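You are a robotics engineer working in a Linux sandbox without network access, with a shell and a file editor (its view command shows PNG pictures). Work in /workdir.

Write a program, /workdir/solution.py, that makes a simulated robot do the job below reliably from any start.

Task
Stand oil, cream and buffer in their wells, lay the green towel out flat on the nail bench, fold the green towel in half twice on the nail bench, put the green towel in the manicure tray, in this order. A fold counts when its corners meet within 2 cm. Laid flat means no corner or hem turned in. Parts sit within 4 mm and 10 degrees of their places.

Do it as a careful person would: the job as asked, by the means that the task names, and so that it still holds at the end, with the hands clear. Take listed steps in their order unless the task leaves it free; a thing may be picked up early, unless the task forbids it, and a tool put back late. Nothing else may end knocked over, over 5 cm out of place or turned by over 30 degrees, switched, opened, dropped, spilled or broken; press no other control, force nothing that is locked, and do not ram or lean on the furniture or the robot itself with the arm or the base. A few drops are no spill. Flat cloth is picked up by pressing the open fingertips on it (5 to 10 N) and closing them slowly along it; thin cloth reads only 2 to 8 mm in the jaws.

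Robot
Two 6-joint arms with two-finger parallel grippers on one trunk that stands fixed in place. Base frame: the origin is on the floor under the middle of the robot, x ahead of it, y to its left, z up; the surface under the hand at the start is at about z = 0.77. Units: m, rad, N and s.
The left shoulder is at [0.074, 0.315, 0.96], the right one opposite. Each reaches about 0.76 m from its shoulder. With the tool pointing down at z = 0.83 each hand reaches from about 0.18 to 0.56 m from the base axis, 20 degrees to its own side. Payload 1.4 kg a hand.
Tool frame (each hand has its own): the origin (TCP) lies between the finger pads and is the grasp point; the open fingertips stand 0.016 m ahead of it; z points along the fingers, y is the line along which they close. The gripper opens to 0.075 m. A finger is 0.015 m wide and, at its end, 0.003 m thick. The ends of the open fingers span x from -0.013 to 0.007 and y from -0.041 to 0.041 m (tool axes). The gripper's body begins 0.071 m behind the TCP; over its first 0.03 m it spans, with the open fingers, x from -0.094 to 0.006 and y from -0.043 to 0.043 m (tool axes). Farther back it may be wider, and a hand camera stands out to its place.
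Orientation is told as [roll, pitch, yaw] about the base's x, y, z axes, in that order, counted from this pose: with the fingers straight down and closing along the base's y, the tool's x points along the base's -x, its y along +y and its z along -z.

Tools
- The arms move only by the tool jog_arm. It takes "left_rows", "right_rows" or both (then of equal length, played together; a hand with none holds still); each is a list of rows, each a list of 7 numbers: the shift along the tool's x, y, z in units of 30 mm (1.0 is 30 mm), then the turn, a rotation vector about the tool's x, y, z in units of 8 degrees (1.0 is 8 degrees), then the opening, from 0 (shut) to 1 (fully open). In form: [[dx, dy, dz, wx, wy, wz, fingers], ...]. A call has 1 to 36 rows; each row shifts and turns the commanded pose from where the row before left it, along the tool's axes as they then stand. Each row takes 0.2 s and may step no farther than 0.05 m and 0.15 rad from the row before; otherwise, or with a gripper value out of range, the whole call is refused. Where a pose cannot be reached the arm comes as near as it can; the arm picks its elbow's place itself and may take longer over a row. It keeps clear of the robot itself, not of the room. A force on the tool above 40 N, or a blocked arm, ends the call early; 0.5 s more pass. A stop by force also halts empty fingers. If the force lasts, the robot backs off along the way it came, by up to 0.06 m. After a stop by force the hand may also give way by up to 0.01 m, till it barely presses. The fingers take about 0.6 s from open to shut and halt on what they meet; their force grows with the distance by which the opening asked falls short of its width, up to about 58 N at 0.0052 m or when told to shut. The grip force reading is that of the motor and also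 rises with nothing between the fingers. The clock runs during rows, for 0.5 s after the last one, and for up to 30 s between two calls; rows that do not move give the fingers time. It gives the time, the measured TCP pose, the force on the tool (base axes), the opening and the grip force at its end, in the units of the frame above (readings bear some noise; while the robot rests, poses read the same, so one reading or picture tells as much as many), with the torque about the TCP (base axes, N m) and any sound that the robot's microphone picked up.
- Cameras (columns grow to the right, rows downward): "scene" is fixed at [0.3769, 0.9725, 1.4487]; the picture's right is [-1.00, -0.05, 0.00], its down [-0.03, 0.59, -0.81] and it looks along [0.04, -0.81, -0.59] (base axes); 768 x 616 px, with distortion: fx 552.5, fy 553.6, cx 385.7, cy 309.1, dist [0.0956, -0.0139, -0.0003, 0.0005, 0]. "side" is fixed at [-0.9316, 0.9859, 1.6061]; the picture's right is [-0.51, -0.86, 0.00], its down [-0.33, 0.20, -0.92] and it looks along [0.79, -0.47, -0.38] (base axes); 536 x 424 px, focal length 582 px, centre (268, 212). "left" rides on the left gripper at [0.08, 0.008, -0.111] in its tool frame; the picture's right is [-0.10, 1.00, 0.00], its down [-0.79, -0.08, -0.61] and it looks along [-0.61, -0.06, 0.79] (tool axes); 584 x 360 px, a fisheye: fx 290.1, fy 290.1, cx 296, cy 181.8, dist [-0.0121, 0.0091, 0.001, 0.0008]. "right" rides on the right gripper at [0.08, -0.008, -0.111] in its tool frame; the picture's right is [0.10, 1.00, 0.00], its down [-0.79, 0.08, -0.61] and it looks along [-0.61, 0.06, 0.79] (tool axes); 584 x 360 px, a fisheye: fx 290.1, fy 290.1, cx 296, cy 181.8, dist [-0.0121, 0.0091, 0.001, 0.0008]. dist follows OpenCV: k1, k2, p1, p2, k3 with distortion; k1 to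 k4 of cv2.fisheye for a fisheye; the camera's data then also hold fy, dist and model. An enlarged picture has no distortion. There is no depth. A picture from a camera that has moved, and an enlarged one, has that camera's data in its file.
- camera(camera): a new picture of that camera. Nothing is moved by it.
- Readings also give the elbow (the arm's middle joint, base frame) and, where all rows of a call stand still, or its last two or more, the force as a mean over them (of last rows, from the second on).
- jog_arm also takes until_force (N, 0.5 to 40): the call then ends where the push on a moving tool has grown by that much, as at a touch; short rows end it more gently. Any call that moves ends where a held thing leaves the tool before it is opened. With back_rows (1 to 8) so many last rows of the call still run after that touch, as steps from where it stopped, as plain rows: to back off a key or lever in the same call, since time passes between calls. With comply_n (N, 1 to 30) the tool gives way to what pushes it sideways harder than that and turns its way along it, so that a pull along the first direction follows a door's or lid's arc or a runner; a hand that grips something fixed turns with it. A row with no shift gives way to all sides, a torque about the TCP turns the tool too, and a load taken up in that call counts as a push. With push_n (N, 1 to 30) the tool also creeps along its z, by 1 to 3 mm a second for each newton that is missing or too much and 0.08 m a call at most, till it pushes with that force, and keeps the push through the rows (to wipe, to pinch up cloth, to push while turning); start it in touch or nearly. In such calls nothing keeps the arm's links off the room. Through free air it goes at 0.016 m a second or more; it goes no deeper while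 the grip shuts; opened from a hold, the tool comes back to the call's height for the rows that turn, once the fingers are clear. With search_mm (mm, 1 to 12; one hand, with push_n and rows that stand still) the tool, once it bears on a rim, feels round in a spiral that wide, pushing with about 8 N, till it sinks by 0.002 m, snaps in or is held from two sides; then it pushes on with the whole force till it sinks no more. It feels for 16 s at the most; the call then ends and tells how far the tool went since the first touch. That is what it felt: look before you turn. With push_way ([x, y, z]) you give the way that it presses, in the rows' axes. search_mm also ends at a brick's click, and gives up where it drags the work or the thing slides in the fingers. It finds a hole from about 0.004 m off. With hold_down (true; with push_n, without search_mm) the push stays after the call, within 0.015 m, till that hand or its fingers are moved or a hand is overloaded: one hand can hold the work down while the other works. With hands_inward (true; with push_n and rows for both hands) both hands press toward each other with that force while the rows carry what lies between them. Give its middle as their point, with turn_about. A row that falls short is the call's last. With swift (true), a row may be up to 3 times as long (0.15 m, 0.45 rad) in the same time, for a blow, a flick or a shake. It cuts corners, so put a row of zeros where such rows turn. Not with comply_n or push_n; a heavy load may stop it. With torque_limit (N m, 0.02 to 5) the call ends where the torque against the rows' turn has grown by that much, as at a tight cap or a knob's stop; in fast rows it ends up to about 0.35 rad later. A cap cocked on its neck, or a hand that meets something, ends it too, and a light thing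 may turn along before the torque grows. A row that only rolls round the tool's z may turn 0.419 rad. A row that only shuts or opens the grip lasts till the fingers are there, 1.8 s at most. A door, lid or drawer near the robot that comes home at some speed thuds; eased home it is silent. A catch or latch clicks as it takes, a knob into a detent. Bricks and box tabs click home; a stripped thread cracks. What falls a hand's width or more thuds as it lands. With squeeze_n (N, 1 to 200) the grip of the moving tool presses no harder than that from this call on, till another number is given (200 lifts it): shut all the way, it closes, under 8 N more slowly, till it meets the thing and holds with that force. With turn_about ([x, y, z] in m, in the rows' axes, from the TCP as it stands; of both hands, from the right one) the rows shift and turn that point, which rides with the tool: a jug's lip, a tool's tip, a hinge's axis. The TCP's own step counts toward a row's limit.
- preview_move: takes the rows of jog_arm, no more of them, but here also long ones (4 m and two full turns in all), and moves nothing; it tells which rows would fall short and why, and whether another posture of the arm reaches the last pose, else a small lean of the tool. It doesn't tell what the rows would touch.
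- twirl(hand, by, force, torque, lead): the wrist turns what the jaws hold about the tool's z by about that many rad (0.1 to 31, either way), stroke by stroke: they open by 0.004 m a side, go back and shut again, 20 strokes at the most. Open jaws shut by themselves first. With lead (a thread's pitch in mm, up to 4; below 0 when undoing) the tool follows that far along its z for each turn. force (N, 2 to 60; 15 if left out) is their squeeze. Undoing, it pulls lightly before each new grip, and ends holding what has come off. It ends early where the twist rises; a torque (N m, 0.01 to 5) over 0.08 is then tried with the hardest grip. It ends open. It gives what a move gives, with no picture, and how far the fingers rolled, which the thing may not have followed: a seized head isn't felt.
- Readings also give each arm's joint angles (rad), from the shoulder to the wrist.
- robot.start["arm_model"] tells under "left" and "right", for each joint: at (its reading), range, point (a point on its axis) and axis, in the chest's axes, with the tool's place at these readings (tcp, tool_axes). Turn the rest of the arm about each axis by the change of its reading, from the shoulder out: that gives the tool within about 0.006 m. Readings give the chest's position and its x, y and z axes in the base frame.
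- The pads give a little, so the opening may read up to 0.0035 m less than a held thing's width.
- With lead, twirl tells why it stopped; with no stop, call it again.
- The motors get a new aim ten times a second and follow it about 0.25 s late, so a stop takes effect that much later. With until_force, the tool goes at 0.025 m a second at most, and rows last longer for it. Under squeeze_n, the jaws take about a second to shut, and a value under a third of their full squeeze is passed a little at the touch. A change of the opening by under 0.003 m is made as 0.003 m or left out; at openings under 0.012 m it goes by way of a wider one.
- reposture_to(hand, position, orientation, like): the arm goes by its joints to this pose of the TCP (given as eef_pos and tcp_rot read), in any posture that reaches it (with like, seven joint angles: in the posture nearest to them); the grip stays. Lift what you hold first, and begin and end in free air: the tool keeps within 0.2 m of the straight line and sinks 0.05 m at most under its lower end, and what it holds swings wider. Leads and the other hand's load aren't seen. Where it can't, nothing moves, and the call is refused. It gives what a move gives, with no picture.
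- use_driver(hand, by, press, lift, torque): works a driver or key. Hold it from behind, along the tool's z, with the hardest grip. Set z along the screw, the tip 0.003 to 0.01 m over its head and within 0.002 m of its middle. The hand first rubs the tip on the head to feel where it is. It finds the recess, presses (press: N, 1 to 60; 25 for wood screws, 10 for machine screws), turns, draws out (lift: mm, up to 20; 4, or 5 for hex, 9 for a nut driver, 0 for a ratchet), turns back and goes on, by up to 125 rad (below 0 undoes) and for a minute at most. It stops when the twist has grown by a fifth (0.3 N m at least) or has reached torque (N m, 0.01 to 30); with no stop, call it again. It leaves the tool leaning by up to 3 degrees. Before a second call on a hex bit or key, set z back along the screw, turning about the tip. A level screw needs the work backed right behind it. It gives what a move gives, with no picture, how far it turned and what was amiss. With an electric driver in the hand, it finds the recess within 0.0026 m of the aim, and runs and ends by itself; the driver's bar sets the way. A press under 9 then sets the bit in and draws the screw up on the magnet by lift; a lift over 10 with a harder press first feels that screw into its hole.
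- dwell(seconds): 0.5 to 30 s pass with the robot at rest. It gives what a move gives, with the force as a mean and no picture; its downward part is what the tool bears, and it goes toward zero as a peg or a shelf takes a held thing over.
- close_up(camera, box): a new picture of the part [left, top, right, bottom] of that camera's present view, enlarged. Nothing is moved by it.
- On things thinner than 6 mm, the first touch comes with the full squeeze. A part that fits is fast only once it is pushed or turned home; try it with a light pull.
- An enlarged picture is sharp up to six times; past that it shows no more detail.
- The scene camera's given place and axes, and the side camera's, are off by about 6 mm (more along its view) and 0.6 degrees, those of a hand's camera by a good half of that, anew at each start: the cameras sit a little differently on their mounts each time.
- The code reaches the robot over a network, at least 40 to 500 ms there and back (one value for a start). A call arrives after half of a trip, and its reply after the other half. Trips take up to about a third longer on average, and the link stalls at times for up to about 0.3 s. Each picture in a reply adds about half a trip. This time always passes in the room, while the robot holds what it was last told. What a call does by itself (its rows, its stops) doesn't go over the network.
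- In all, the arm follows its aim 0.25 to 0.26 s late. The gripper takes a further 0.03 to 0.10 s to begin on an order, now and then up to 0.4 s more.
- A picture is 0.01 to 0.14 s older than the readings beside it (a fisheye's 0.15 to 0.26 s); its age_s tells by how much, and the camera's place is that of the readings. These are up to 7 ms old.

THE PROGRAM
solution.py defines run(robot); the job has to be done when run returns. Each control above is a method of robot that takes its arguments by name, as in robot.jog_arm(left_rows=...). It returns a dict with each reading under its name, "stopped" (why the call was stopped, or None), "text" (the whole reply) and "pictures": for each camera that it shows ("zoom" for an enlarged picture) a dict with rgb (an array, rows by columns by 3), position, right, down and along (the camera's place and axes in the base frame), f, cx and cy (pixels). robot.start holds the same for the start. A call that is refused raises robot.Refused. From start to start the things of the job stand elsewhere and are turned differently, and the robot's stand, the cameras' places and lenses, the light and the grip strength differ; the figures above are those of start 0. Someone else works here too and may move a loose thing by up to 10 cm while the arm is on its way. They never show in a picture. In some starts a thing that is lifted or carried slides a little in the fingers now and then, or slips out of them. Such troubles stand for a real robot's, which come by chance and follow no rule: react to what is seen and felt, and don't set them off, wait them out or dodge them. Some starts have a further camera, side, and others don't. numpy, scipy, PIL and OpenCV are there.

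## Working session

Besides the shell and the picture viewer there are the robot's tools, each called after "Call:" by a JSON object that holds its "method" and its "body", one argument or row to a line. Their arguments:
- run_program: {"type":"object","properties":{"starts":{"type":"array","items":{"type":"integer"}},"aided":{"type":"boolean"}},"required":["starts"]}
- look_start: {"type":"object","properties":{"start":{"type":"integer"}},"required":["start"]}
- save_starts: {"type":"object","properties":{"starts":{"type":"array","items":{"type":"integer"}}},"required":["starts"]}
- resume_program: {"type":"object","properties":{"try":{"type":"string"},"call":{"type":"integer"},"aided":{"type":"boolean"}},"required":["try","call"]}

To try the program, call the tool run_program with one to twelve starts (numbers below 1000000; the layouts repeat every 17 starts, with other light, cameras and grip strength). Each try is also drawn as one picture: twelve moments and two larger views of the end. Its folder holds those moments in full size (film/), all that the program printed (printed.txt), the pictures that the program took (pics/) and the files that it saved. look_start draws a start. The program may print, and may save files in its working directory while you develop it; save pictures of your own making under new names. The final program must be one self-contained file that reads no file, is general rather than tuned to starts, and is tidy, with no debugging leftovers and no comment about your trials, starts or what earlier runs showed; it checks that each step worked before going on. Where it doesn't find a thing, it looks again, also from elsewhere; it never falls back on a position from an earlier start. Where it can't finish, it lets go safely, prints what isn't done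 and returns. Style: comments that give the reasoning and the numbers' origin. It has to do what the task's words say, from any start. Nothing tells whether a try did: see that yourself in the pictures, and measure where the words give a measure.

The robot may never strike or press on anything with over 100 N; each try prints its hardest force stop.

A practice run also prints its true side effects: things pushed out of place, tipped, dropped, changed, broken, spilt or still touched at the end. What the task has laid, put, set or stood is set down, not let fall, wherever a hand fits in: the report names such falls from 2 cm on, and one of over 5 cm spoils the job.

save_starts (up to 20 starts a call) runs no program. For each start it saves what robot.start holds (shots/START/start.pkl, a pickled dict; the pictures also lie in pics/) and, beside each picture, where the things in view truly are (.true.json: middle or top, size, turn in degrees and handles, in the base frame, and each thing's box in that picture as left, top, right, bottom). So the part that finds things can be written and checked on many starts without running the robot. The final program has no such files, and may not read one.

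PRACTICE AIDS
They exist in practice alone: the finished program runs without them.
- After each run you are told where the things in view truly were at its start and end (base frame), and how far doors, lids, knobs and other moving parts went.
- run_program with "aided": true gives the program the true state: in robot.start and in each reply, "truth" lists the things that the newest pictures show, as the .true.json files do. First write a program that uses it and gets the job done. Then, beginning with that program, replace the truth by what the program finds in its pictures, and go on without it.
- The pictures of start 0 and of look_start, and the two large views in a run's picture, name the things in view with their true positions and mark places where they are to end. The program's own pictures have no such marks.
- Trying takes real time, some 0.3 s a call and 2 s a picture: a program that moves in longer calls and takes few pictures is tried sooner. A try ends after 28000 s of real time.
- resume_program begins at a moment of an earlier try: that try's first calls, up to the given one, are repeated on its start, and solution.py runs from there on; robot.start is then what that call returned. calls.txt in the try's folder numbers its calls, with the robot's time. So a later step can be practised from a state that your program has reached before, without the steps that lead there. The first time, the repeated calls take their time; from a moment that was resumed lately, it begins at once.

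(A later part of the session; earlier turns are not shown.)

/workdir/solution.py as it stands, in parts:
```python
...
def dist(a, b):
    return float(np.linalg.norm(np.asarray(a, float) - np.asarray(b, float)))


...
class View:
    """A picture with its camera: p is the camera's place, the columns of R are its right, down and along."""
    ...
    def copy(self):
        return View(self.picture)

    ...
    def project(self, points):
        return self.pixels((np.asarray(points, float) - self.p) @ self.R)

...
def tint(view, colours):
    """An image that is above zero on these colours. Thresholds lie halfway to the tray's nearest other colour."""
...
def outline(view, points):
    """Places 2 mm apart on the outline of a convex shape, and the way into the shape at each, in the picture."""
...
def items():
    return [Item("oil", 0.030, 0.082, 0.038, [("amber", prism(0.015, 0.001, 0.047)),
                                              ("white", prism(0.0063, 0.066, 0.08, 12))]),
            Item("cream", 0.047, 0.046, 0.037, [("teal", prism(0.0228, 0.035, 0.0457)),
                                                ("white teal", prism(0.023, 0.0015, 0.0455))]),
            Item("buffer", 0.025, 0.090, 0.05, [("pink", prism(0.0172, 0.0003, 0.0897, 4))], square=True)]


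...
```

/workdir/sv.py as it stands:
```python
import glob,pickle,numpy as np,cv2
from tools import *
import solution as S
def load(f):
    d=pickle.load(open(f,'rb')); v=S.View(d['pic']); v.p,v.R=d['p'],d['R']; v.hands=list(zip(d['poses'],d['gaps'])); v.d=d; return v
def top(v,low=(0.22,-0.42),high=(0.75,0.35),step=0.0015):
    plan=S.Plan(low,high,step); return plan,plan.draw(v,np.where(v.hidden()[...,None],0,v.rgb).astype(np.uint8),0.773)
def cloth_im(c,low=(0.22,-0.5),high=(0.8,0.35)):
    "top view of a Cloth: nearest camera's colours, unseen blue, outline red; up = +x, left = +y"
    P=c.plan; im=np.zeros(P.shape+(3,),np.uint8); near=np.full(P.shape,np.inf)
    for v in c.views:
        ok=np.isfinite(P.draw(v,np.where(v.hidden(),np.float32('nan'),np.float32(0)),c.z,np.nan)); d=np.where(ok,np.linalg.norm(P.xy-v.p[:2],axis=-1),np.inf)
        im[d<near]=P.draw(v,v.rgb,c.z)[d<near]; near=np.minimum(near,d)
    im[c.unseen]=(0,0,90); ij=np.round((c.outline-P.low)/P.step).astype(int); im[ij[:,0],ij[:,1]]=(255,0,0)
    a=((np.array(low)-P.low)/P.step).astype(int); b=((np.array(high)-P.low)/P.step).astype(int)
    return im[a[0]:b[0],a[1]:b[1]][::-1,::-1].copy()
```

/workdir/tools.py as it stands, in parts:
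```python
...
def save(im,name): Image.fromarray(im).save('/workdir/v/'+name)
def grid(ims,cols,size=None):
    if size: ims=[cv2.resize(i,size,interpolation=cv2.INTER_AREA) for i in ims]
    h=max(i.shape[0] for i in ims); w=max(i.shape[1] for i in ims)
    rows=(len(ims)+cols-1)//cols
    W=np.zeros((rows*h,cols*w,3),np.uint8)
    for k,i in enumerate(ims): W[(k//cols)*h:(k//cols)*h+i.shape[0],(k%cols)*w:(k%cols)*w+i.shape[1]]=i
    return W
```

```bash
cd /workdir && ls runs/038_start51/g*; cat iv.py; grep -h " sight" runs/03[678]*/log.txt | cut -c1-150; grep -h "survey" runs/03[678]*/log.txt | sed -E 's/np.float64//g; s/array//g; s/[()]//g' | cut -c1-200 | awk 'NR%1==0' | tail -42
```

```text
runs/038_start51/g015_oil.pkl
runs/038_start51/g021_cream.pkl
runs/038_start51/g027_buffer.pkl
runs/038_start51/g030_buffer.pkl
"iv.py RUN start:t0,t1.. : merged top views of 'inspect' surveys (4 views) picked by index"
import sys,re
from sv import *
def surveys(run,n):
    fs=sorted(glob.glob(f'runs/{run}_start{n}/s[0-9]*.pkl')); out=[]; k=0
    import pickle
    cams=[pickle.load(open(f,'rb'))['cam'][0] if 'survey' in f else '-' for f in fs]
    s=''.join(cams)
    for m in re.finditer('lrlr',s): out.append(fs[m.start():m.end()])
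    return out
def merged(fs,step=0.001,z=0.776,mark=True):
    vs=[load(f) for f in fs]; v=vs[0]; t=v.d['towel']
    if t: C=np.array(t['own_corners'])@v.d['gauge'][0].T+v.d['gauge'][1]; c=C.mean(0)
    else: c=S.Cloth(vs).outline.mean(0); C=np.zeros((0,3))
    P=S.Plan((c[0]-0.19,c[1]-0.26),(c[0]+0.19,c[1]+0.26),step); im=np.zeros(P.shape+(3,),np.uint8); near=np.full(P.shape,np.inf)
    for v in vs:
        ok=np.isfinite(P.draw(v,np.where(v.hidden(),np.float32('nan'),np.float32(0)),z,np.nan)); d=np.where(ok,np.linalg.norm(P.xy-v.p[:2],axis=-1),np.inf)
        im[d<near]=P.draw(v,v.rgb,z)[d<near]; near=np.minimum(near,d)
    im=im[::-1,::-1].copy(); uv=(np.array(P.shape)-1-(C[:,:2]-P.low)/P.step)[:,::-1]
    for k,q in enumerate(uv): cv2.circle(im,(int(q[0]),int(q[1])),2,(255,0,0),-1); cv2.putText(im,str(k),(int(q[0])+3,int(q[1])+4),0,0.4,(255,0,0),1)
    cv2.putText(im,fs[0][9:-13]+(' %.2f'%t['lies_open'] if t else ''),(4,14),0,0.45,(255,255,0),1); return im
if __name__=='__main__':
    ims=[]
    for a in sys.argv[2:]:
        n,ks=a.split(':'); sv=surveys(sys.argv[1],n)
        ims+=[merged(sv[int(k)]) for k in (ks.split(',') if ks else range(len(sv)))]
    save(grid(ims,3),'a.png'); print(len(ims))
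  64.7  214 #30  sight 0.18 moved [-0.7 -6.3  1.4] [-0.1  0.2 -0. ] at [-1.7 -4.6 30.4] true [ 2.  -1.2 -1.4] swell [ 0.  -0.3 -0.  -0.  -0.   0.   0.
 121.0  400 #68  sight 0.32 moved [-1.2 -6.2 -0.8] [-0.8  0.2  8.6] at [-2.7 -6.4 25.2] true [ 0.1 -1.2  1.8] swell [-0.   0.1  0.   0.   0.   0. ] 
 133.4  446 #79  sight 0.34 moved [-0.3 -0.4  0.4] [-0.3 -0.2 -7.3] at [ 0.1  1.1 23.8] true [ 1.5 -0.8  0.2] swell [ 0.  -0.1  0.   0.   0.1  0. ] 
  67.5  223 #29  sight 0.24 moved [ 1.6 -0.4 -2.5] [ 0.1 -0.1  0. ] at [ 1.5  1.  66.8] true [-0.5 -4.   1.2] swell [ 0.2 -0.3 -0.3 -0.  -0.   0.   0.
 121.5  421 #65  sight 0.24 moved [-2.7 -1.   0.5] [ 0.1 -0.4 -0. ] at [-3.6 -2.4 70.2] true [ 0.6  1.4 -1.2] swell [-0.1 -0.2  0.1 -0.1  0.1  0.   0.
 134.2  466 #78  sight 0.34 moved [-0.  -1.1 -1.6] [-0.2  0.2  0. ] at [ 3.  -1.  18.3] true [ 1.   0.  -0.3] swell [-0.1 -0.5  0.  -0.1  0.   0.   0.
 181.7  617 #112  sight 0.46 moved [-1.   1.8 -2.6] [ 0.1 -0.1 -0. ] at [ 2.9  3.3 28.4] true [-0.9 -0.3 -0.4] swell [ 0.  -0.3 -0.1 -0.   0.   0. ] 
 197.0  665 #128  sight 0.5 moved [ 0.6 -0.9 -1.4] [ 0.4 -0.1  1.7] at [ 0.4 -0.6 16.2] true [ 0.6 -0.5 -0.2] swell [ 0.1  0.7 -0.1 -0.   0.1  0. ] 
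  69.9  228 #30  sight 0.34 moved [ 2.8 -1.8 -0.1] [0.1 0.  0. ] at [ 2.1 -3.1 20.9] true [-0.7  1.1  0.1] swell [ 0.  -1.3 -0.  -0.  -0.   0.1  0.   
 117.8  394 #59  sight 0.4 moved [ 2.3 -2.3 -0. ] [ 0.5 -0.   0.6] at [ 3.1 -1.7 20.9] true [0.2 1.1 0.1] swell [ 0.1  0.4 -0.1  0.1 -0.  -0. ] 
  74.0  238 #29  sight 0.35 moved [ 2.4 -3.9  2.2] [-0.   0.1  0. ] at [ 1.7 -4.7 38.2] true [-0.7 -0.3 -1.2] swell [ 0.1  1.5 -0.   0.  -0.1  0.  -0.
 135.7  446 #61  sight 0.43 moved [-2.5 -0.3 -0.6] [-0.   0.4 -0. ] at [-2.9  0.9 24. ] true [-0.1  0.1  0. ] swell [ 0.1 -0.7 -0.1 -0.2 -0.1  0.1 -0.
 192.6  599 #89  sight 0.5 moved [-1.3  1.7  0.1] [-0.1 -0.   1.3] at [ 3.   1.5 32.4] true [-0.  -0.5 -0.4] swell [ 0.2  0.3 -0.2 -0.   0.   0.1] 
 226.3  703 #113  sight 0.49 moved [ 1.1 -2.  -0.1] [ 0.3  0.2 -2.6] at [ 2.  -3.1 19.6] true [1.  0.1 0.4] swell [-0.  -1.3  0.   0.   0.2 -0. ] 
  76.1  244 #32  sight 0.33 moved [ 0.1 -0.4  2. ] [0.1 0.  0. ] at [-0.7  3.1 67.9] true [-0.8  0.1 -0.9] swell [ 0.2  1.1 -0.1 -0.  -0.1  0.   0.   
 139.7  460 #64  sight 0.1 moved [-2.2  0.3  5.3] [-0.1  0.1  0. ] at [-24.7   3.2  18.2] true [ -2.3   3.8 -16.2] swell [-0.2 -0.1  0.4 -0.1 -0.   0.
  29.7  100 #16  sight 0.22 0.024 moved [ 4.5 -3.3 -2.1] [-0.2 -0.1  0. ] at [ 4.2 -4.8 34.7] true [-0.1 -0.1  0.3] 
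  73.4  223 #42  sight 0.23 0.024 moved [ 2.6 -6.1 -0.9] [-0.   0.4 -0. ] at [ 1.9 -4.3 37.4] true [ 1.3 -0.5  1.6] 
 118.7  345 #70  sight 0.36 0.024 moved [ 0.5 -5.7  0. ] [-0.4  0.1  6.4] at [-0.6 -0.9 42.5] true [-0.9 -1.7  0.5] 
 134.0  394 #83  sight 0.35 0.024 moved [-2.2 -0.  -0.2] [-0.2 -0.4 -4.5] at [-1.2  1.7 24.3] true [ 1.7 -1.4 -0.3] 
  30.7  103 #14  sight 0.32 0 moved [ 3.5 -3.1 -3. ] [-0. -0. -0.] at [ 2.9 -0.7 66.5] true [-0.3 -1.5 -0.5] 
  53.7  171 #36  sight 0.43 0 moved [-1.4  1.6 -1.7] [ 0.1 -0.1 -0. ] at [-2.8  1.9 16.5] true [ 0.3 -1.1 -0.5] 
  98.5  306 #61  sight 0.43 0 moved [-1.1 -1.7 -1.4] [ 0.  -0.1  0. ] at [-1.6 -4.9 84.4] true [-0.3  0.7 -0.4] 
 154.5  457 #98  sight 0.56 0 moved [-1.   0.9  0.8] [-0.1  0.3 -1.1] at [-1.4  2.5 41.2] true [ 0.9  0.3 -2.2] 
 164.3  488 #108  sight 0.56 0 moved [ 1.  -0.3 -0.4] [0.2 0.1 2.6] at [-0.4  0.3 15.4] true [ 0.9 -0.5 -1.4] 
  29.5  106 #13  sight 0.26 0.024 moved [-0.2  1.2  3.2] [-0.1 -0.   0. ] at [-2.5  2.7 44.4] true [-1.  -0.2 -1.4] 
  74.7  233 #37  sight 0.29 0 moved [ 4.2 -2.3  0.6] [ 0.   0.1 -0. ] at [ 2.6 -3.9 36.3] true [-0.2  0.8  0.7] 
 131.0  392 #73  sight 0.35 0.024 moved [ 1.2 -2.2  0.3] [ 0.2 -0.1  0.9] at [ 0.5 -0.6 38.1] true [ 1.8  1.  -1.1] 
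  32.6  106 #13  sight 0.28 0.024 moved [ 0.5 -4.8  0. ] [ 0.1 -0.1  0. ] at [ 0.2 -3.1 66.9] true [-0.2 -0.9 -0.9] 
  88.0  255 #38  sight 0.41 0 moved [-3.  -0.1 -1. ] [-0.2  0.5 -0. ] at [-4.7 -0.4 84.9] true [ 0.7 -0.6  0.1] 
 138.3  388 #64  sight 0.53 0 moved [0.4 0.9 1.2] [ 0.1 -0.1  0.4] at [-0.6  2.1 37.9] true [-0.4 -1.1 -0.9] 
  34.9  114 #15  sight 0.31 0 moved [ 0.8 -1.3  2.4] [ 0.1 -0.1  0. ] at [ 1.1  0.1 73.5] true [-0.6  0.1 -0.5] 
  99.1  295 #52  sight 0.19 0.024 moved [-0.2  0.4  2.7] [-0.  -0.1  0. ] at [-3.7  1.8 91.6] true [ 0.6  2.3 -1.6] 
 129.4  383 #76  sight 0.34 0 moved [-0.3 -0.3 -3. ] [-0.  -0.3  0. ] at [ 0.4 -0.4 15. ] true [ 0.6  1.6 -1. ] 
 203.8  578 #125  sight 0.57 0 moved [-3.   4.2 -1.1] [-0.2  0.   1.5] at [-3.9  2.4 39.8] true [ 0.4 -1.3  1.2] 
 232.4  670 #149  sight 0.51 0 moved [ 1.2 -2.5 -0.5] [-0.  -0.1 -2.8] at [ 3.1 -3.7 21.6] true [ 1.4  0.9 -0.6] 
 392.6 1397 #230 LOST the towel is not in sight
 406.8 1438 #238 LOST the towel is not in sight
 420.7 1484 #246 LOST the towel is not in sight
 435.0 1523 #254 LOST the towel is not in sight
 448.9 1559 #262 LOST the towel is not in sight
 463.2 1601 #270 LOST the towel is not in sight
 477.8 1646 #278 LOST the towel is not in sight
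 491.7 1687 #286 LOST the towel is not in sight
 506.0 1725 #294 LOST the towel is not in sight
 520.2 1761 #302 LOST the towel is not in sight
 534.3 1795 #310 LOST the towel is not in sight
 548.3 1832 #318 LOST the towel is not in sight
 562.5 1862 #326 LOST the towel is not in sight
 576.6 1896 #334 LOST the towel is not in sight
 590.5 1931 #342 LOST the towel is not in sight
 604.7 1962 #350 LOST the towel is not in sight
 618.5 1994 #358 LOST the towel is not in sight
 632.7 2039 #366 LOST the towel is not in sight
 647.0 2089 #374 LOST the towel is not in sight
 661.0 2133 #382 LOST the towel is not in sight
 675.3 2175 #390 LOST the towel is not in sight
 689.3 2218 #398 LOST the towel is not in sight
  63.3  171 #30  sight 0.3 0 moved [ 2.3 -4.1 -0.5] [-0.1 -0.1  0. ] at [-0.4 -4.6 33.4] true [ 1.4  0.8 -1.4] 
 105.8  291 #60  sight 0.29 0.024 moved [  1.5  -4.9 -30. ] [-0.3 -0.3 -0. ] at [ 1.6 -8.2  5.6] true [ 1.6 -1.6 30.4] 
 152.6  422 #92  sight 0.47 0 moved [ 0.2 -4.7  2. ] [-0.  -0.1 -0. ] at [-1.1 -1.5 40.8] true [ 1.6 -2.2 -3.8] 
 179.1  508 #117  sight 0.44 0.024 moved [ 1.7  0.4 -4.1] [-0.3  0.1  1.1] at [ 5.5  2.1 18. ] true [ 1.  -0.9  0. ] 
  61.3  188 #31  sight 0.29 0 moved [-1.5 -1.2  4.2] [-0. -0. -0.] at [-2.7 -2.4 41.2] true [-0.8  2.2 -2.2] 
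 108.8  317 #67  sight 0.49 0 moved [ 5.2 -2.6 -1.7] [-0.2  0.2  0. ] at [ 4.1 -4.1 35.8] true [0.9 0.9 0.2] 
 153.9  441 #102  sight 0.53 0 moved [ 2.2 -2.4 -1.4] [ 0.3 -0.1  3.1] at [ 1.7 -2.8 34.3] true [ 0.7 -0.3 -0.3] 
  64.4  176 #32  sight 0.34 0 moved [1.4 0.2 0.7] [ 0. -0.  0.] at [-4.2  2.5 53.3] true [ 0.7 -3.2 -0.3] 
 115.6  324 #67  sight 0.31 0 moved [-0.1 -2.4  2.1] [-0.1 -0.1 -0. ] at [-2.1 -4.9 86.5] true [-0.9  3.1 -2.5] 
 137.6  388 #90  sight 0.35 0 moved [ 1.  -0.3 -2.5] [-0. -0. -0.] at [ 0.7  0.4 14.7] true [ 0.3 -0.2  0.3] 
 174.2  492 #116  sight 0.53 0 moved [-1.7  2.3  3. ] [0.1 0.3 1.1] at [-4.6  4.7 40.2] true [ 0.2 -0.5 -2.2] 
 196.9  564 #140  sight 0.54 0 moved [ 0.2  0.3 -3.1] [ 0.2 -0.1  1.5] at [ 1.5 -0.8 17.5] true [ 0.  -1.1  0.5] 
  69.0  185 #30  sight 0.28 0.024 moved [ 1.7 -4.1  0.9] [-0.  -0.1 -0. ] at [ 3.  -1.5 71.2] true [-1.5  0.7 -1.2] 
 118.1  324 #58  sight 0.16 0.024 moved [-2.8 -1.5  2.4] [ 0.  -0.1  0. ] at [-3.5 -2.9 92.8] true [-0.5  4.1 -2.8] 
 145.5  406 #82  sight 0.35 0 moved [ 1.   0.  -3.1] [-0.  -0.2 -0. ] at [ 1.9  0.2 15.2] true [ 0.1  2.  -0.2] 
 197.2  551 #117  sight 0.48 0 moved [-1.3  2.8  1.3] [ 0.1  0.2 -1.3] at [-0.5  3.1 41.8] true [ 1.   1.1 -1.8] 
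 220.3  630 #139  sight 0.48 0 moved [ 1.6 -0.7 -2.1] [-0.  -0.1 -0. ] at [ 0.5 -1.2 18. ] true [1.  1.4 0. ] 
  73.6  191 #33  sight 0.24 0.024 moved [ 8.3 -2.1 -0.3] [-0.  -0.1 -0. ] at [ 7.8  1.1 52.4] true [-3.8 -3.1  0.6] 
  88.7  239 #45  sight 0.31 0 moved [-0.4  1.2 -1.2] [-0.   0.1 -0. ] at [-0.2  1.3 15.2] true [-2.8 -4.3  0.8] 
 170.8  475 #100  sight 0.29 0 moved [ 0.5 -3.9 -1.3] [-0.   0.3 -0. ] at [-2.3 -8.4 86.6] true [-3.7 -0.6  2.4] 
 187.3  528 #114  sight 0.33 0 moved [-1.  -2.3 -0.2] [-0.1 -0.2 -0. ] at [-0.2 -2.3 15.7] true [-1.8 -0.7  0.3] 
 248.3  710 #156  sight 0.43 0.024 moved [-4.9 -1.7  5.9] [-0.4 -0.1 -4.3] at [-9.2 -5.  42.8] true [ 2.1 -0.  -3.8] 
 274.2  783 #178  sight 0.37 0.024 moved [ 1.8 -2.8 -1.8] [ 0.1  0.1 -3.8] at [ 4.9 -2.1 18.3] true [ 1.1  1.1 -2.3] 
 344.8  971 #238  sight 0.43 0.024 moved [-0.8  0.8 -0.1] [ 0.4 -0.   6.5] at [-6.1  0.3 18.5] true [ 2.1 -0.3 -2.5] 
  52.8  167 #31 survey ['oil', [0.33, 0.47], [-0.1, -1.2, 0.0], 'cream', [0.63, 0.87], [-0.1, -1.3, 0.0], 'buffer', [0.72, 0.86], [0.1, 0.5, 0.0, -0.7]]
 100.3  296 #60 survey ['oil', [0.36, 0.47], [-0.1, -1.2, 0.0], 'cream', [0.49, 0.84], [-0.3, 0.7, 0.0], 'buffer', [0.62, 0.86], [0.7, 1.4, 0.0, -9.1]]
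 172.9  493 #111 survey ['oil', [0.34, 0.47], [-0.1, -1.2, 0.0], 'cream', [0.45, 0.84], [-0.3, 0.7, 0.0], 'buffer', [0.52, 0.93], [-0.5, -0.3, 0.0, -4.1]]
   6.9   34 #4 survey ['oil', [0.52, 0.82], [-0.5, 0.6, 0.0], 'cream', [0.66, 0.78], [0.5, 1.8, 0.0], 'buffer', [0.83, 0.91], [0.0, 0.8, 0.0, 0.6]]
  77.3  233 #52 survey ['oil', [0.28, 0.38], [1.5, -0.8, 0.0], 'cream', [0.62, 0.76], [0.4, 1.7, 0.0], 'buffer', [0.91, 0.94], [-0.0, 1.2, 0.0, 0.7]]
 135.3  409 #87 survey ['oil', [0.3 , 0.41], [1.5, -0.8, 0.0], 'cream', [0.64, 0.81], [-0.0, 0.2, 0.0], 'buffer', [0.89, 0.94], [-0.1, 0.9, 0.0, 0.5]]
 192.1  561 #127 survey ['oil', [0.27, 0.4 ], [1.5, -0.8, 0.0], 'cream', [0.52, 0.83], [-0.0, 0.2, 0.0], 'buffer', [0.54, 0.94], [-0.5, 0.2, 0.0, -1.8]]
   7.9   36 #4 survey ['oil', [0.28, 0.43], [-1.0, 0.5, 0.0], 'cream', [0.49, 0.85], [0.3, -0.4, 0.0], 'buffer', [0.82, 0.89], [-0.3, 0.4, 0.0, 2.0]]
  53.1  175 #27 survey ['oil', [0.42, 0.48], [0.5, -0.5, 0.0], 'cream', [0.45, 0.79], [-0.1, -0.7, 0.0], 'buffer', [0.86, 0.88], [-0.2, 0.5, 0.0, 2.2]]
 111.9  339 #63 survey ['oil', [0.39, 0.49], [0.5, -0.5, 0.0], 'cream', [0.52, 0.92], [-0.4, -1.0, 0.0], 'buffer', [0.84, 0.88], [-0.2, 0.3, 0.0, 4.0]]
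 162.4  478 #95 survey ['oil', [0.41, 0.49], [0.5, -0.5, 0.0], 'cream', [0.5 , 0.92], [-0.4, 0.0, 0.0], 'buffer', [0.79, 0.94], [-1.3, -0.4, 0.0, 2.1]]
   6.8   28 #4 survey ['oil', [0.39, 0.79], [-0.4, -0.6, 0.0], 'cream', [0.63, 0.83], [0.2, 1.0, 0.0], 'buffer', [0.79, 0.93], [0.2, -0.2, 0.0, 0.4]]
  62.8  189 #29 survey ['oil', [0.33, 0.84], [-0.0, -1.0, 0.0], 'cream', [0.57, 0.81], [-0.3, -0.3, 0.0], 'buffer', [0.86, 0.95], [0.3, -0.3, 0.0, -0.3]]
 118.0  331 #54 survey ['oil', [0.29, 0.81], [-0.0, -1.0, 0.0], 'cream', [0.62, 0.92], [-0.0, -0.0, 0.0], 'buffer', [0.88, 0.95], [0.1, 0.2, 0.0, -0.3]]
 183.2  500 #91 survey ['oil', [0.27, 0.81], [-0.0, -1.0, 0.0], 'cream', [0.49, 0.87], [-0.0, -0.0, 0.0], 'buffer', [0.55, 0.96], [0.0, 1.0, 0.0, 0.3]]
   8.8   38 #4 survey ['oil', [0.42, 0.67], [-1.7, -1.1, 0.0], 'cream', [0.5 , 0.83], [-1.1, -0.0, 0.0], 'buffer', [0.85, 0.94], [-0.9, 0.4, 0.0, -0.4]]
  76.9  232 #43 survey ['oil', [0.3 , 0.77], [0.5, -2.2, 0.0], 'cream', [0.51, 0.84], [-0.6, 0.2, 0.0], 'buffer', [0.94, 0.96], [-0.9, 1.0, 0.0, -0.1]]
 185.5  521 #115 survey ['oil', [0.28, 0.77], [0.5, -1.2, 0.0], 'cream', [0.54, 0.94], [-1.0, -0.2, 0.0], 'buffer', [0.93, 0.95], [-1.0, 0.6, 0.0, -1.4]]
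 271.1  772 #174 survey ['oil', [0.31, 0.77], [0.5, -1.2, 0.0], 'cream', [0.43, 0.88], [-1.0, -0.2, 0.0], 'buffer', [0.62, 0.99], [-1.5, -0.2, 0.0, -3.2]]
  47.0  128 #21 survey ['oil', [0.37, 0.66], [0.5, -1.0, 0.0], 'cream', [0.68, 0.93], [0.5, -1.3, 0.0], 'buffer', [0.7 , 0.93], [0.3, 0.2, 0.0, 2.6]]
  89.0  243 #50 survey ['oil', [0.43, 0.51], [-1.1, -1.2, 0.0], 'cream', [0.7 , 0.92], [0.4, -1.3, 0.0], 'buffer', [0.79, 0.93], [0.3, -0.0, 0.0, 2.5]]
 135.7  379 #83 survey ['oil', [0.38, 0.52], [-1.1, -1.2, 0.0], 'cream', [0.28, 0.43], [-7.4, -3.1, -8.0], 'buffer', [0.75, 0.94], [0.3, 0.1, 0.0, 2.5]]
 226.8  648 #156 survey ['oil', [0.38, 0.51], [-1.1, -1.2, 0.0], 'cream', [0.31, 0.43], [-7.4, -3.1, -8.0], 'buffer', [0.72, 0.98], [-0.5, 1.7, 0.0, 1.4]]
  43.4  133 #21 survey ['oil', [0.32, 0.4 ], [0.7, 2.1, 0.0], 'cream', [0.59, 0.9 ], [0.5, -0.4, 0.0], 'buffer', [0.71, 0.93], [-0.4, 0.0, 0.0, 2.0]]
  92.6  271 #58 survey ['oil', [0.5 , 0.75], [-0.5, 0.2, 0.0], 'cream', [0.51, 0.9 ], [0.4, -0.4, 0.0], 'buffer', [0.78, 0.94], [-0.2, -0.1, 0.0, -0.5]]
 139.6  400 #93 survey ['oil', [0.47, 0.74], [-0.5, 0.2, 0.0], 'cream', [0.64, 0.95], [-1.0, -0.8, 0.0], 'buffer', [0.76, 0.93], [-0.1, -0.3, 0.0, -0.0]]
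 177.0  509 #121 survey ['oil', [0.45, 0.74], [-0.5, 0.2, 0.0], 'cream', [0.64, 0.95], [-1.0, -0.8, 0.0], 'buffer', [0.86, 0.93], [-0.5, -0.8, 0.0, 2.5]]
 495.8 1844 #293 survey ['oil', [0.46, 0.73], [-0.5, 0.2, 0.0], 'cream', [0.61, 0.95], [-1.0, -0.8, 0.0], 'buffer', [0.82, 0.93], [-0.5, -0.8, 0.0, 3.3]]
  46.1  129 #23 survey ['oil', [0.39, 0.76], [0.2, -1.3, 0.0], 'cream', [0.58, 0.83], [-1.5, -0.9, 0.0], 'buffer', [0.74, 0.93], [0.1, -1.2, 0.0, 0.3]]
  95.8  271 #58 survey ['oil', [0.27, 0.76], [-0.5, 0.8, 0.0], 'cream', [0.62, 0.84], [-1.4, -0.7, 0.0], 'buffer', [0.83, 0.94], [0.2, -1.3, 0.0, 0.7]]
 157.4  442 #104 survey ['oil', [0.33, 0.75], [-0.5, 0.8, 0.0], 'cream', [0.57, 0.91], [-0.0, -0.2, 0.0], 'buffer', [0.84, 0.93], [0.0, -1.0, 0.0, 0.4]]
 220.2  632 #158 survey ['oil', [0.27, 0.75], [-0.5, 0.8, 0.0], 'cream', [0.46, 0.86], [1.0, -0.2, 0.0], 'buffer', [0.45, 0.96], [0.5, 0.8, 0.0, 2.7]]
  48.6  134 #21 survey ['oil', [0.47, 0.76], [-1.2, -1.3, 0.0], 'cream', [0.56, 0.84], [-0.7, -0.2, 0.0], 'buffer', [0.78, 0.93], [0.1, 0.2, 0.0, 0.1]]
  97.5  250 #49 survey ['oil', [0.33, 0.81], [1.5, -1.2, 0.0], 'cream', [0.59, 0.85], [0.3, -0.3, 0.0], 'buffer', [0.88, 0.95], [0.1, 0.3, 0.0, -0.4]]
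 181.5  500 #108 survey ['oil', [0.36, 0.8 ], [1.5, -1.2, 0.0], 'cream', [0.59, 0.91], [-1.0, -1.2, 0.0], 'buffer', [0.88, 0.94], [0.1, 0.3, 0.0, -0.8]]
 254.2  725 #163 survey ['oil', [0.31, 0.81], [1.5, -1.2, 0.0], 'cream', [0.44, 0.84], [-0.0, -1.2, 0.0], 'buffer', [0.67, 0.97], [-0.5, -0.2, 0.0, -1.8]]
 685.2 2480 #370 survey ['oil', [0.42, 0.8 ], [1.5, -1.2, 0.0], 'cream', [0.39, 0.6 ], [-0.0, -1.2, 0.0], 'buffer', [0.49, 0.97], [-0.5, -0.2, 0.0, -0.8]]
  50.9  137 #21 survey ['oil', [0.39, 0.63], [-0.2, -0.5, 0.0], 'cream', [0.58, 0.91], [0.1, -0.3, 0.0], 'buffer', [0.92, 0.91], [-0.0, -0.1, 0.0, 0.3]]
 148.7  410 #91 survey ['oil', [0.23, 0.38], [0.0, 0.0, 0.0], 'cream', [0.59, 0.91], [0.1, -0.2, 0.0], 'buffer', [0.92, 0.91], [-0.1, 0.0, 0.0, 0.1]]
 231.4  653 #146 survey ['oil', [0.27, 0.38], [0.0, 0.0, 0.0], 'cream', [0.52, 0.92], [1.0, -0.0, 0.0], 'buffer', [0.93, 0.91], [-0.1, -0.2, 0.0, -0.1]]
 389.4 1084 #270 survey ['oil', [0.24, 0.38], [0.0, 0.0, 0.0], 'cream', [0.47, 0.93], [1.0, -0.0, 0.0], 'buffer', [0.53, 0.91], [1.0, -0.0, 0.0, -2.0]]
 777.9 2507 #454 survey ['oil', [0.38, 0.4 ], [0.0, 0.0, 0.0], 'cream', [0.38, 0.93], [1.0, -0.0, 0.0], 'buffer', [0.52, 0.95], [1.0, -0.0, 0.0, 1.2]]
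```

```bash
cd /workdir && cat > t_sight.py <<'E'
import sys,glob,pickle,numpy as np,cv2
import solution as S
from tools import save,grid
def load(f):
    d=pickle.load(open(f,'rb')); vs=[]
    for v in d['views']:
        w=S.View(v['pic']); w.p,w.R,w.hands=v['p'],v['R'],v['hands']; vs.append(w)
    return d,vs
if __name__=='__main__':
    ims=[]
    for f in sys.argv[1:]:
        d,vs=load(f); it=[i for i in S.items() if i.name==d['name']][0]
        for v in vs:
            uv=v.project(d['true']+np.array([[0,0,0.03]]))[0]; r=int(0.06/S.dist(v.p,d['true'])*v.f[0])
            im=v.rgb.copy(); t=[np.nan_to_num(S.tint(v,c),nan=-0.6) for c,_ in it.parts]; m=np.dstack([np.clip(128+200*t[k%len(t)],0,255) for k in (1,0,1)]).astype(np.uint8)
            for a in (im,m):
                a=cv2.resize(cv2.getRectSubPix(a,(2*r,2*r),tuple(map(float,uv))),(400,400))
                for c,sh in it.parts:
                    P=S.outline(v,d['true']+sh@d['axes'].T)[0]
                    for q in (v.project(P)-uv+r)*200/r: cv2.circle(a,(int(q[0]),int(q[1])),1,(255,0,0),-1)
                ims.append(a)
    save(grid(ims,4),'a.png')
E
python3 t_sight.py runs/038_start51/g021_cream.pkl $(ls runs/038_start61/g*cream.pkl | head -1) $(ls runs/038_start52/g*cream.pkl | head -1)
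```

```text
(no output)
```

View /workdir/v/a.png

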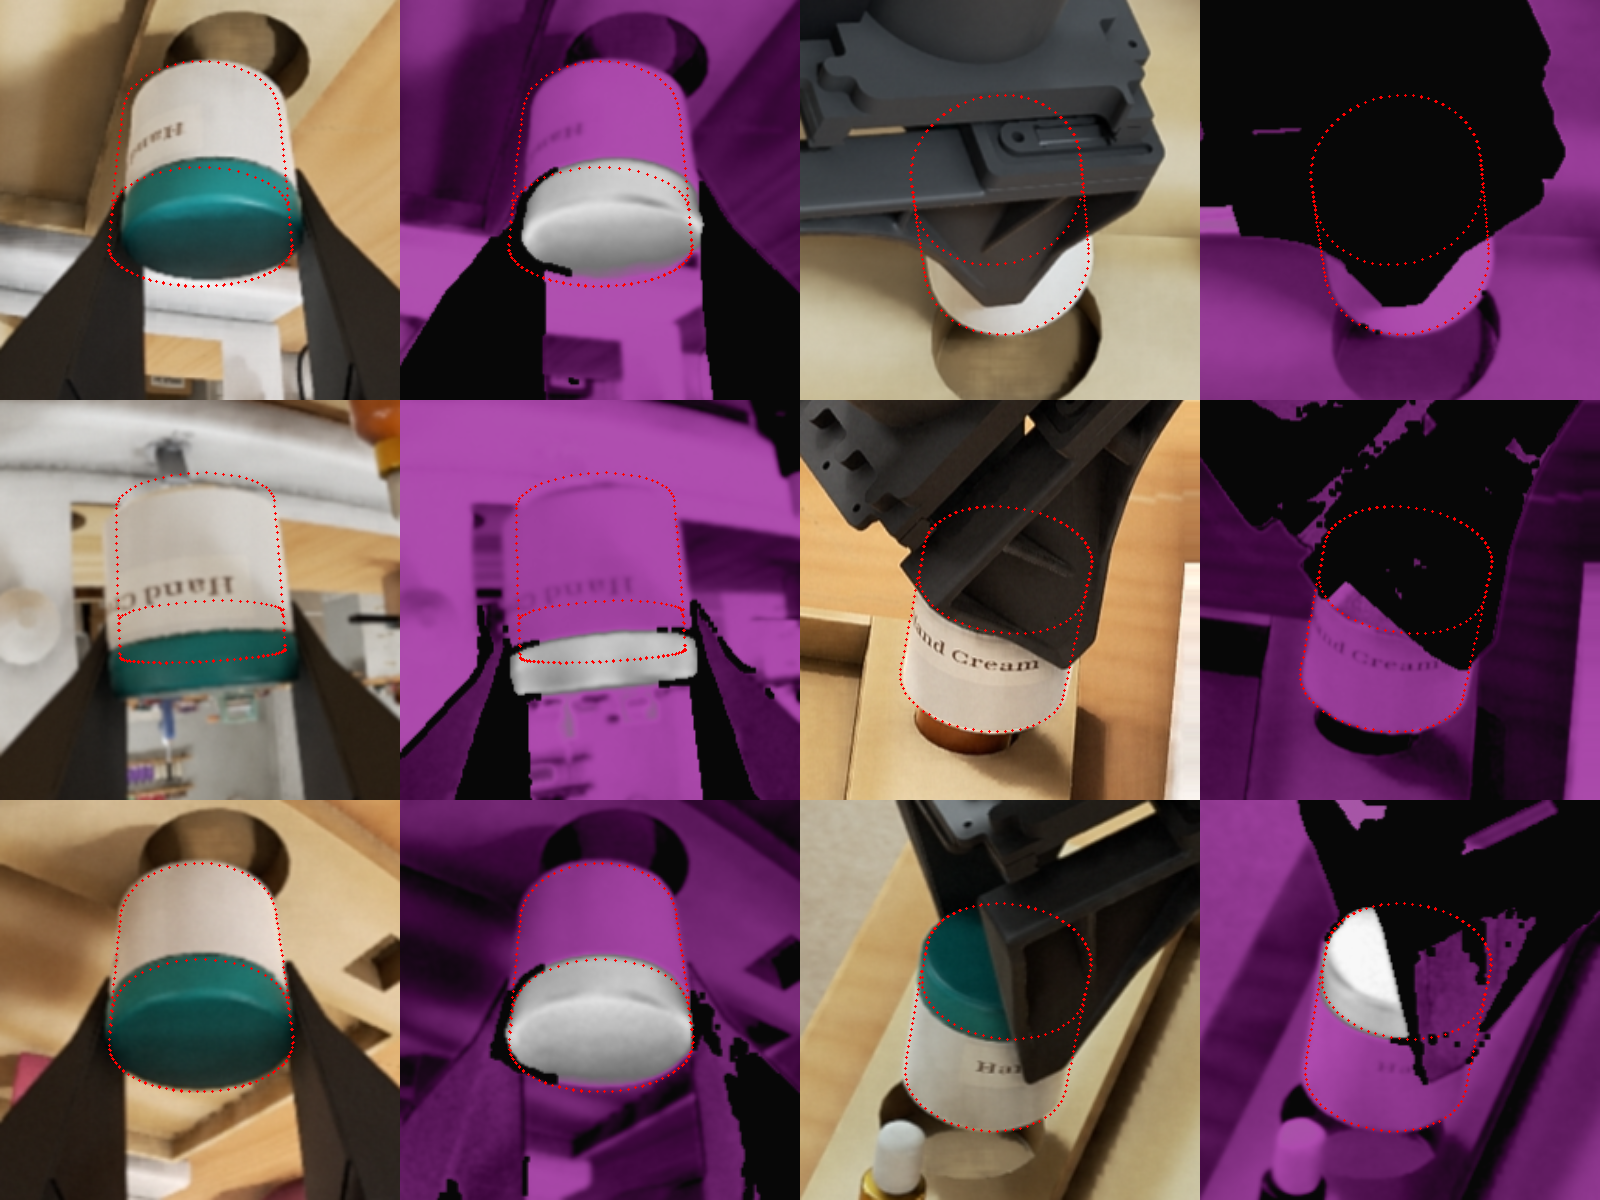

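```bash
cd /workdir && sed -n '/checkpoint packet/,$p' runs/038_start57/log.txt | cut -c1-200; cat src/e_tray.py; sed -n '/def track_tray/,/^def /p' src/f_cal.py; ls runs/038_start57 | tail -14 | tr '\n' ' '
```

```text
 517.6 1798 #327 checkpoint packet
 520.8 1805 #329  tray 371 [-0.1  0.2  0. ] -0.05
 528.4 1816 #331  fold [-0.1 -1.4] lean 14
 533.8 1826 #335  press left [-0.4 -1.   5.7] [ 1.6 -2.4  7.1] lean 22 yaw -3 open 54
 536.6 1852 #336  shut left [  6.2 -31.1   6.5] 14.6 
 538.0 1864 #337  took [('left', np.float64(14.2))] [[451, -360, 25], [445, -355, 8], [436, -355, 3], [458, -339, 30]] open 0.25 top 0.826
 538.0 1864 #337  way in lean 0.25 [ 0.25 -0.27 -0.93] 15.6 76.4
 543.5 1903 #338  enters 14.0 [[497, 174, 31], [489, 173, 15], [483, 166, 9], [502, 194, 36]] open 0.24 top 0.849
 544.7 1911 #339  down [434.4 354.6 797.3] [[496, 179, 32], [487, 177, 15], [482, 171, 9], [501, 199, 36]] open 0.26 top 0.827
 551.3 1953 #346 folded twice [220.4 167.6] fill 0.94 pairs 01:[9, 2, 16] 02:[14, 8, 22] 03:[-6, -22, -5] 12:[5, 6, 6] 13:[-15, -24, -21] 23:[-20, -30, -27] [[501, 211, 31], [492, 209, 15], [487, 203,
 551.3 1953 #346  beyond [-152.9 -110.7] [72.6 82.5]
 554.5 1959 #348  tray 309 [-0.   0.3  0. ] -0.03
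 559.4 1972 #350  fold [ -3.2 -20.8] lean 4
 565.8 1994 #355  press left [ 0.9 -0.5  3.7] [-2.2  0.2  5.6] lean 16 yaw -8 open 55
 568.6 2015 #356  shut left [2.9 4.7 5.7] 17.8 
 570.0 2025 #357  took [('left', np.float64(16.6))] [[504, 239, 38], [493, 233, 19], [487, 227, 13], [512, 260, 42]] open 0.24 top 0.840
 570.0 2025 #357  way in lean 0.08 [ 0.08 -0.28 -0.96] 15.6 80.2
 572.0 2038 #358  enters 16.7 [[474, 191, 45], [462, 186, 27], [457, 179, 21], [478, 212, 50]] open 0.24 top 0.857
 573.2 2044 #359  down [432.2 364.2 798.1] [[481, 202, 41], [470, 195, 23], [465, 189, 17], [485, 223, 46]] open 0.24 top 0.847
 579.6 2072 #366 folded twice [214.  181.7] fill 0.89 pairs 01:[11, 10, 18] 02:[17, 17, 24] 03:[-6, -18, -3] 12:[6, 7, 6] 13:[-17, -28, -21] 23:[-23, -35, -27] [[479, 196, 33], [468, 186, 15], [462, 1
 579.6 2072 #366  beyond [-124.6 -134.9] [98.  65.8]
 582.9 2077 #368  tray 77 [-8.6 26.1  0. ] -0.09
 582.9 2080 #369  tray 84 [-21.7  10.    0. ] -0.01
 582.9 2082 #370  tray 129 [ -1.7 -24.9   0. ] -0.03
 582.9 2082 #370 PRINT Stopped: the manicure tray cannot be made out
 582.9 2082 #370 PRINT Not done: oil, cream and buffer stood in their wells
 582.9 2082 #370 end

# ----------------------------------------------------------------------------------------------- tray

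class Tray:
    """The manicure tray: its place, and the edges of its top face, measured in enlarged pictures.

    Its own x runs along the row of wells, its y from the open part to the wells; z = 0 is the top face.
    """

    TOP, FLOOR = BENCH_Z + 0.022, BENCH_Z + 0.006
    DEPTH = TOP - FLOOR
    HALF = np.array([0.136, 0.138])
    MIRROR = 0.158      # so far beyond the tray's middle the room is free of the mirror behind it
    OPEN_MIDDLE, OPEN_HALF = np.array([0.0, -0.030]), np.array([0.130, 0.102])
    WELLS = {"oil": (-0.085, 0.105), "cream": (0.0, 0.105), "buffer": (0.085, 0.105)}
    WELL_HALF = {"oil": 0.0157, "cream": 0.0237, "buffer": 0.0132}

    def __init__(self, xy, yaw):
        self.p, self.yaw = at(xy, self.TOP), yaw
        self.R = rot_z(yaw)

    def to_base(self, own):
        own = np.asarray(own, float)
        return self.p + (at(own, 0) if own.shape == (2,) else own) @ self.R.T

    def to_own(self, xy):
        return (np.asarray(xy)[..., :2] - self.p[:2]) @ self.R[:2, :2]

    def box(self, margin, height=0.0):
        return self.to_base([[sx * (self.HALF[0] + margin), sy * (self.HALF[1] + margin), z]
                             for sx in (-1, 1) for sy in (-1, 1) for z in (0, height)])

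    def well(self, name):
        return at(self.to_base(self.WELLS[name]), self.FLOOR)

    def level(self, xy):
        """The height at which a thing would stand at these places: NaN on the rims, where nothing can."""
        own = self.to_own(xy)
        block = (abs(own[:, 0]) < self.HALF[0]) & (abs(own[:, 1] - 0.105) < 0.025)
        return np.select([np.all(abs(own - self.OPEN_MIDDLE) < self.OPEN_HALF - 0.008, 1), block,
                          np.any(abs(own) > self.HALF + 0.008, 1)], [self.FLOOR, self.TOP, BENCH_Z], np.nan)

    def solids(self):
        """The three rims and the block with the wells."""
        (x, y), back = self.HALF, self.OPEN_MIDDLE[1] + self.OPEN_HALF[1]
        parts = [((x - 0.003, 0), (0.003, y)), ((0.003 - x, 0), (0.003, y)), ((0, 0.003 - y), (x, 0.003)),
                 ((0, (back + y) / 2), (x, (y - back) / 2))]
        return [Solid(self.to_base(middle), self.TOP, half, self.yaw) for middle, half in parts]

    @classmethod
    def edges(cls):
        """Points on the top face's edges, and at each the direction into the face."""
        points, inward = [], []

        def rectangle(middle, half, sign, step):
            for axis, end in itertools.product((0, 1), (-1, 1)):
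                normal = np.eye(2)[axis] * end
                for s in np.arange(-half[1 - axis] + step, half[1 - axis] - step / 2, step):
                    points.append(np.asarray(middle) + normal * half[axis] + np.eye(2)[1 - axis] * s)
                    inward.append(sign * normal)

        rectangle((0, 0), cls.HALF, -1, 0.005)
        rectangle(cls.OPEN_MIDDLE, cls.OPEN_HALF, 1, 0.005)
        rectangle(cls.WELLS["buffer"], [cls.WELL_HALF["buffer"]] * 2, 1, 0.002)
        for name in ("oil", "cream"):
            for angle in np.arange(0, 2 * np.pi, 0.002 / cls.WELL_HALF[name]):
                points.append(cls.WELLS[name] + cls.WELL_HALF[name] * way(angle))
                inward.append(way(angle))
        return tuple(np.c_[np.array(a), np.zeros(len(a))] for a in (points, inward))


TRAY_EDGE, TRAY_INWARD = Tray.edges()


def paleness(view, sigma):
    """High on the tray's top face, which is brighter than its walls and less red than the bench; NaN off wood."""
    r, g, b = np.moveaxis(blurred(view.rgb, sigma) + 8, -1, 0)
    wood = (r > 1.04 * b) & (g > 0.98 * b) & (r > 0.95 * g) & (r > 50)
    return np.where(wood, 2 * np.log(g) - np.log(r), np.nan).astype(np.float32)


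def edge_support(inside, outside):
    """How well pairs of samples on the two sides of the model's edges agree with it, from 0 to 1."""
    return np.nansum(np.clip(inside - outside, -0.15, 0.25), -1) / (0.25 * inside.shape[-1])


def search_tray(view):
    """The best place for the tray anywhere on the bench, to about 2 mm and 1 degree, and its support."""
    plan = Plan((0.1, -0.5), (0.95, 0.85), 0.002)
    image = plan.draw(view, paleness(view, 0.7), Tray.TOP, np.nan)
    # For each of 16 directions, a map of the step that an edge facing that way would have here.
    cells = np.stack(np.indices(plan.shape)[::-1], -1).astype(float)
    steps = [np.nan_to_num(np.clip(sample(image, cells + 1.3 * way(a)[::-1], np.nan)
                                   - sample(image, cells - 1.6 * way(a)[::-1], np.nan), -0.15, 0.25))
             for a in np.arange(16) * np.pi / 8]
    reach = 100
    rows, columns = plan.shape[0] - 2 * reach, plan.shape[1] - 2 * reach
    best = (-1.0, None)
    for yaw in np.radians(np.arange(0, 360, 2)):
        R = rot_z(yaw)
        total = np.zeros((rows, columns), np.float32)
        for point, inward in zip(TRAY_EDGE[::3] @ R.T, TRAY_INWARD[::3] @ R.T):
            i, j = np.round(point[:2] / plan.step).astype(int) + reach
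            total += steps[int(round(heading(inward) / (np.pi / 8))) % 16][i:i + rows, j:j + columns]
        cell = np.unravel_index(np.argmax(total), total.shape)
        if total[cell] > best[0]:
            best = total[cell], Tray(plan.place(np.add(cell, reach)), yaw)
    return best[1], best[0] / (0.25 * len(TRAY_EDGE[::3]))


def match_edges(image, uv, normal, reach):
    """Near each pixel, the place where the image rises most along its normal, and a weight for that rise."""
    offsets = np.arange(-reach - 1, reach + 1.01, 0.25)
    profile = sample(image, uv[:, None] + offsets[None, :, None] * normal[:, None], np.nan)
    rise, offsets = np.nan_to_num(profile[:, 8:] - profile[:, :-8]), offsets[4:-4]
    peak = np.zeros(rise.shape, bool)
    peak[:, 1:-1] = (rise[:, 1:-1] >= rise[:, :-2]) & (rise[:, 1:-1] > rise[:, 2:])
    best = np.argmax(peak * np.minimum(rise, 0.3) * np.exp(-0.5 * (offsets / reach) ** 2), 1)
    strength = (peak * rise)[np.arange(len(uv)), best] * np.isfinite(profile).all(1)
    return uv + offsets[best][:, None] * normal, np.minimum(strength / 0.15, 1) * (strength > 0.04)


def fit_camera(view, tray, reaches=(5, 3, 2, 2), turn=0.05, shift=0.02):
    """Move the camera till the tray's edges fit the picture, starting this far off at the most.

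    Returns how many edge points fit, and the information matrix of the camera's turn and shift (base axes).
    """
    image = paleness(view, 0.8)
    points, inward = tray.to_base(TRAY_EDGE), TRAY_INWARD @ tray.R.T
    for reach in reaches:
        uv = view.project(points)
        normal = unit(view.project(points + 1e-4 * np.cross(inward, UP)) - uv)[:, ::-1] * [1, -1]
        normal *= np.sign(np.sum(normal * (view.project(points + 1e-4 * inward) - uv), 1))[:, None]
        uv, weight = match_edges(image, uv, normal, reach)

        def misses(x):
            seen = view.pixels((points - view.p - x[3:]) @ (rot_vec(x[:3]) @ view.R))
            return np.r_[weight * np.sum((seen - uv) * normal, 1), 0.3 * x[:3] / turn, 0.3 * x[3:] / shift]

        fit = least_squares(misses, np.zeros(6), loss="cauchy", f_scale=0.15 * reach + 0.1,
                            x_scale=[1, 1, 1, 0.3, 0.3, 0.3], max_nfev=12)
        view.R, view.p = rot_vec(fit.x[:3]) @ view.R, view.p + fit.x[3:]
    good = (weight > 0) & (abs(fit.fun[:-6]) < 0.6 * weight)
    # Neighbouring points share their errors, so each counts as 1 px rather than the 0.3 px it scatters.
    return int(good.sum()), fit.jac[:-6].T @ fit.jac[:-6]


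def search_camera(view, tray, turn, shift):
    """Fit a hand camera whose pose is still off by up to this turn and shift, from several first guesses."""
    image = paleness(view, 1.5)
    pairs = [tray.to_base(TRAY_EDGE[::3] + d * TRAY_INWARD[::3]) for d in (0.0025, -0.003)]
    pivot = tray.p - view.p
    rng = np.random.default_rng(0)
    # A guess turns the view (which slides the picture) and swings the camera round the tray (which warps it).
    step = 0.003 / np.linalg.norm(pivot)
    grid = step * np.arange(-round(turn / step), round(turn / step) + 1)
    turns = rot_vec(np.array([[a, b, 0] for a in grid for b in grid]) @ view.R.T)
    guesses = []
    for k in range(24):
        swing = rot_vec(rng.normal(size=3) * turn / 3 * (k > 0))
        p = tray.p - swing @ pivot + unit(pivot) * rng.normal() * shift / 3 * (k > 0)
        axes = turns @ swing @ view.R
        support = edge_support(*[sample(image, view.pixels((points - p) @ axes), np.nan) for points in pairs])
        guesses.append((support.max(), p, axes[np.argmax(support)]))
    fits = []
    for _, view.p, view.R in sorted(guesses, key=lambda g: -g[0])[:4]:
        fits.append(fit_camera(view, tray) + (view.p, view.R))
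    count, information, view.p, view.R = max(fits, key=lambda f: f[0])
    return count, information

def track_tray(rig, tray):
    """The tray as it stands now, and an enlarged picture of it and its surroundings from the scene camera."""
    for _ in range(3):
        rig.park()
        view = rig.look(None, tray.box(0.07, 0.1))
        given = copy.copy(view)
        count, _ = search_camera(view, tray, 0.012, 0.01)
        ends = given.on_level(view.project(tray.to_base([[-0.1, 0, 0], [0.1, 0, 0]])), Tray.TOP)
        now = Tray(ends.mean(0), heading(ends[1] - ends[0]))
        log(' tray', count, mm(now.p - tray.p), round(np.degrees(wrap(now.yaw - tray.yaw)), 2))
        if count >= 50 and np.abs(now.box(0) - tray.box(0)).max() < 0.002:
            return tray, view
        tray = now if count >= 50 else find_tray(rig)[0]
    raise Trouble("the manicure tray cannot be made out")


def calibrate(rig):
s087_track_tray.pkl s088_into_tray.pkl s089_survey.pkl s090_survey.pkl s091_zoom.pkl s092_track_tray.pkl s093_into_tray.pkl s094_survey.pkl s095_survey.pkl s096_zoom.pkl s097_track_tray.pkl s098_track_tray.pkl s099_track_tray.pkl solution.py 
```

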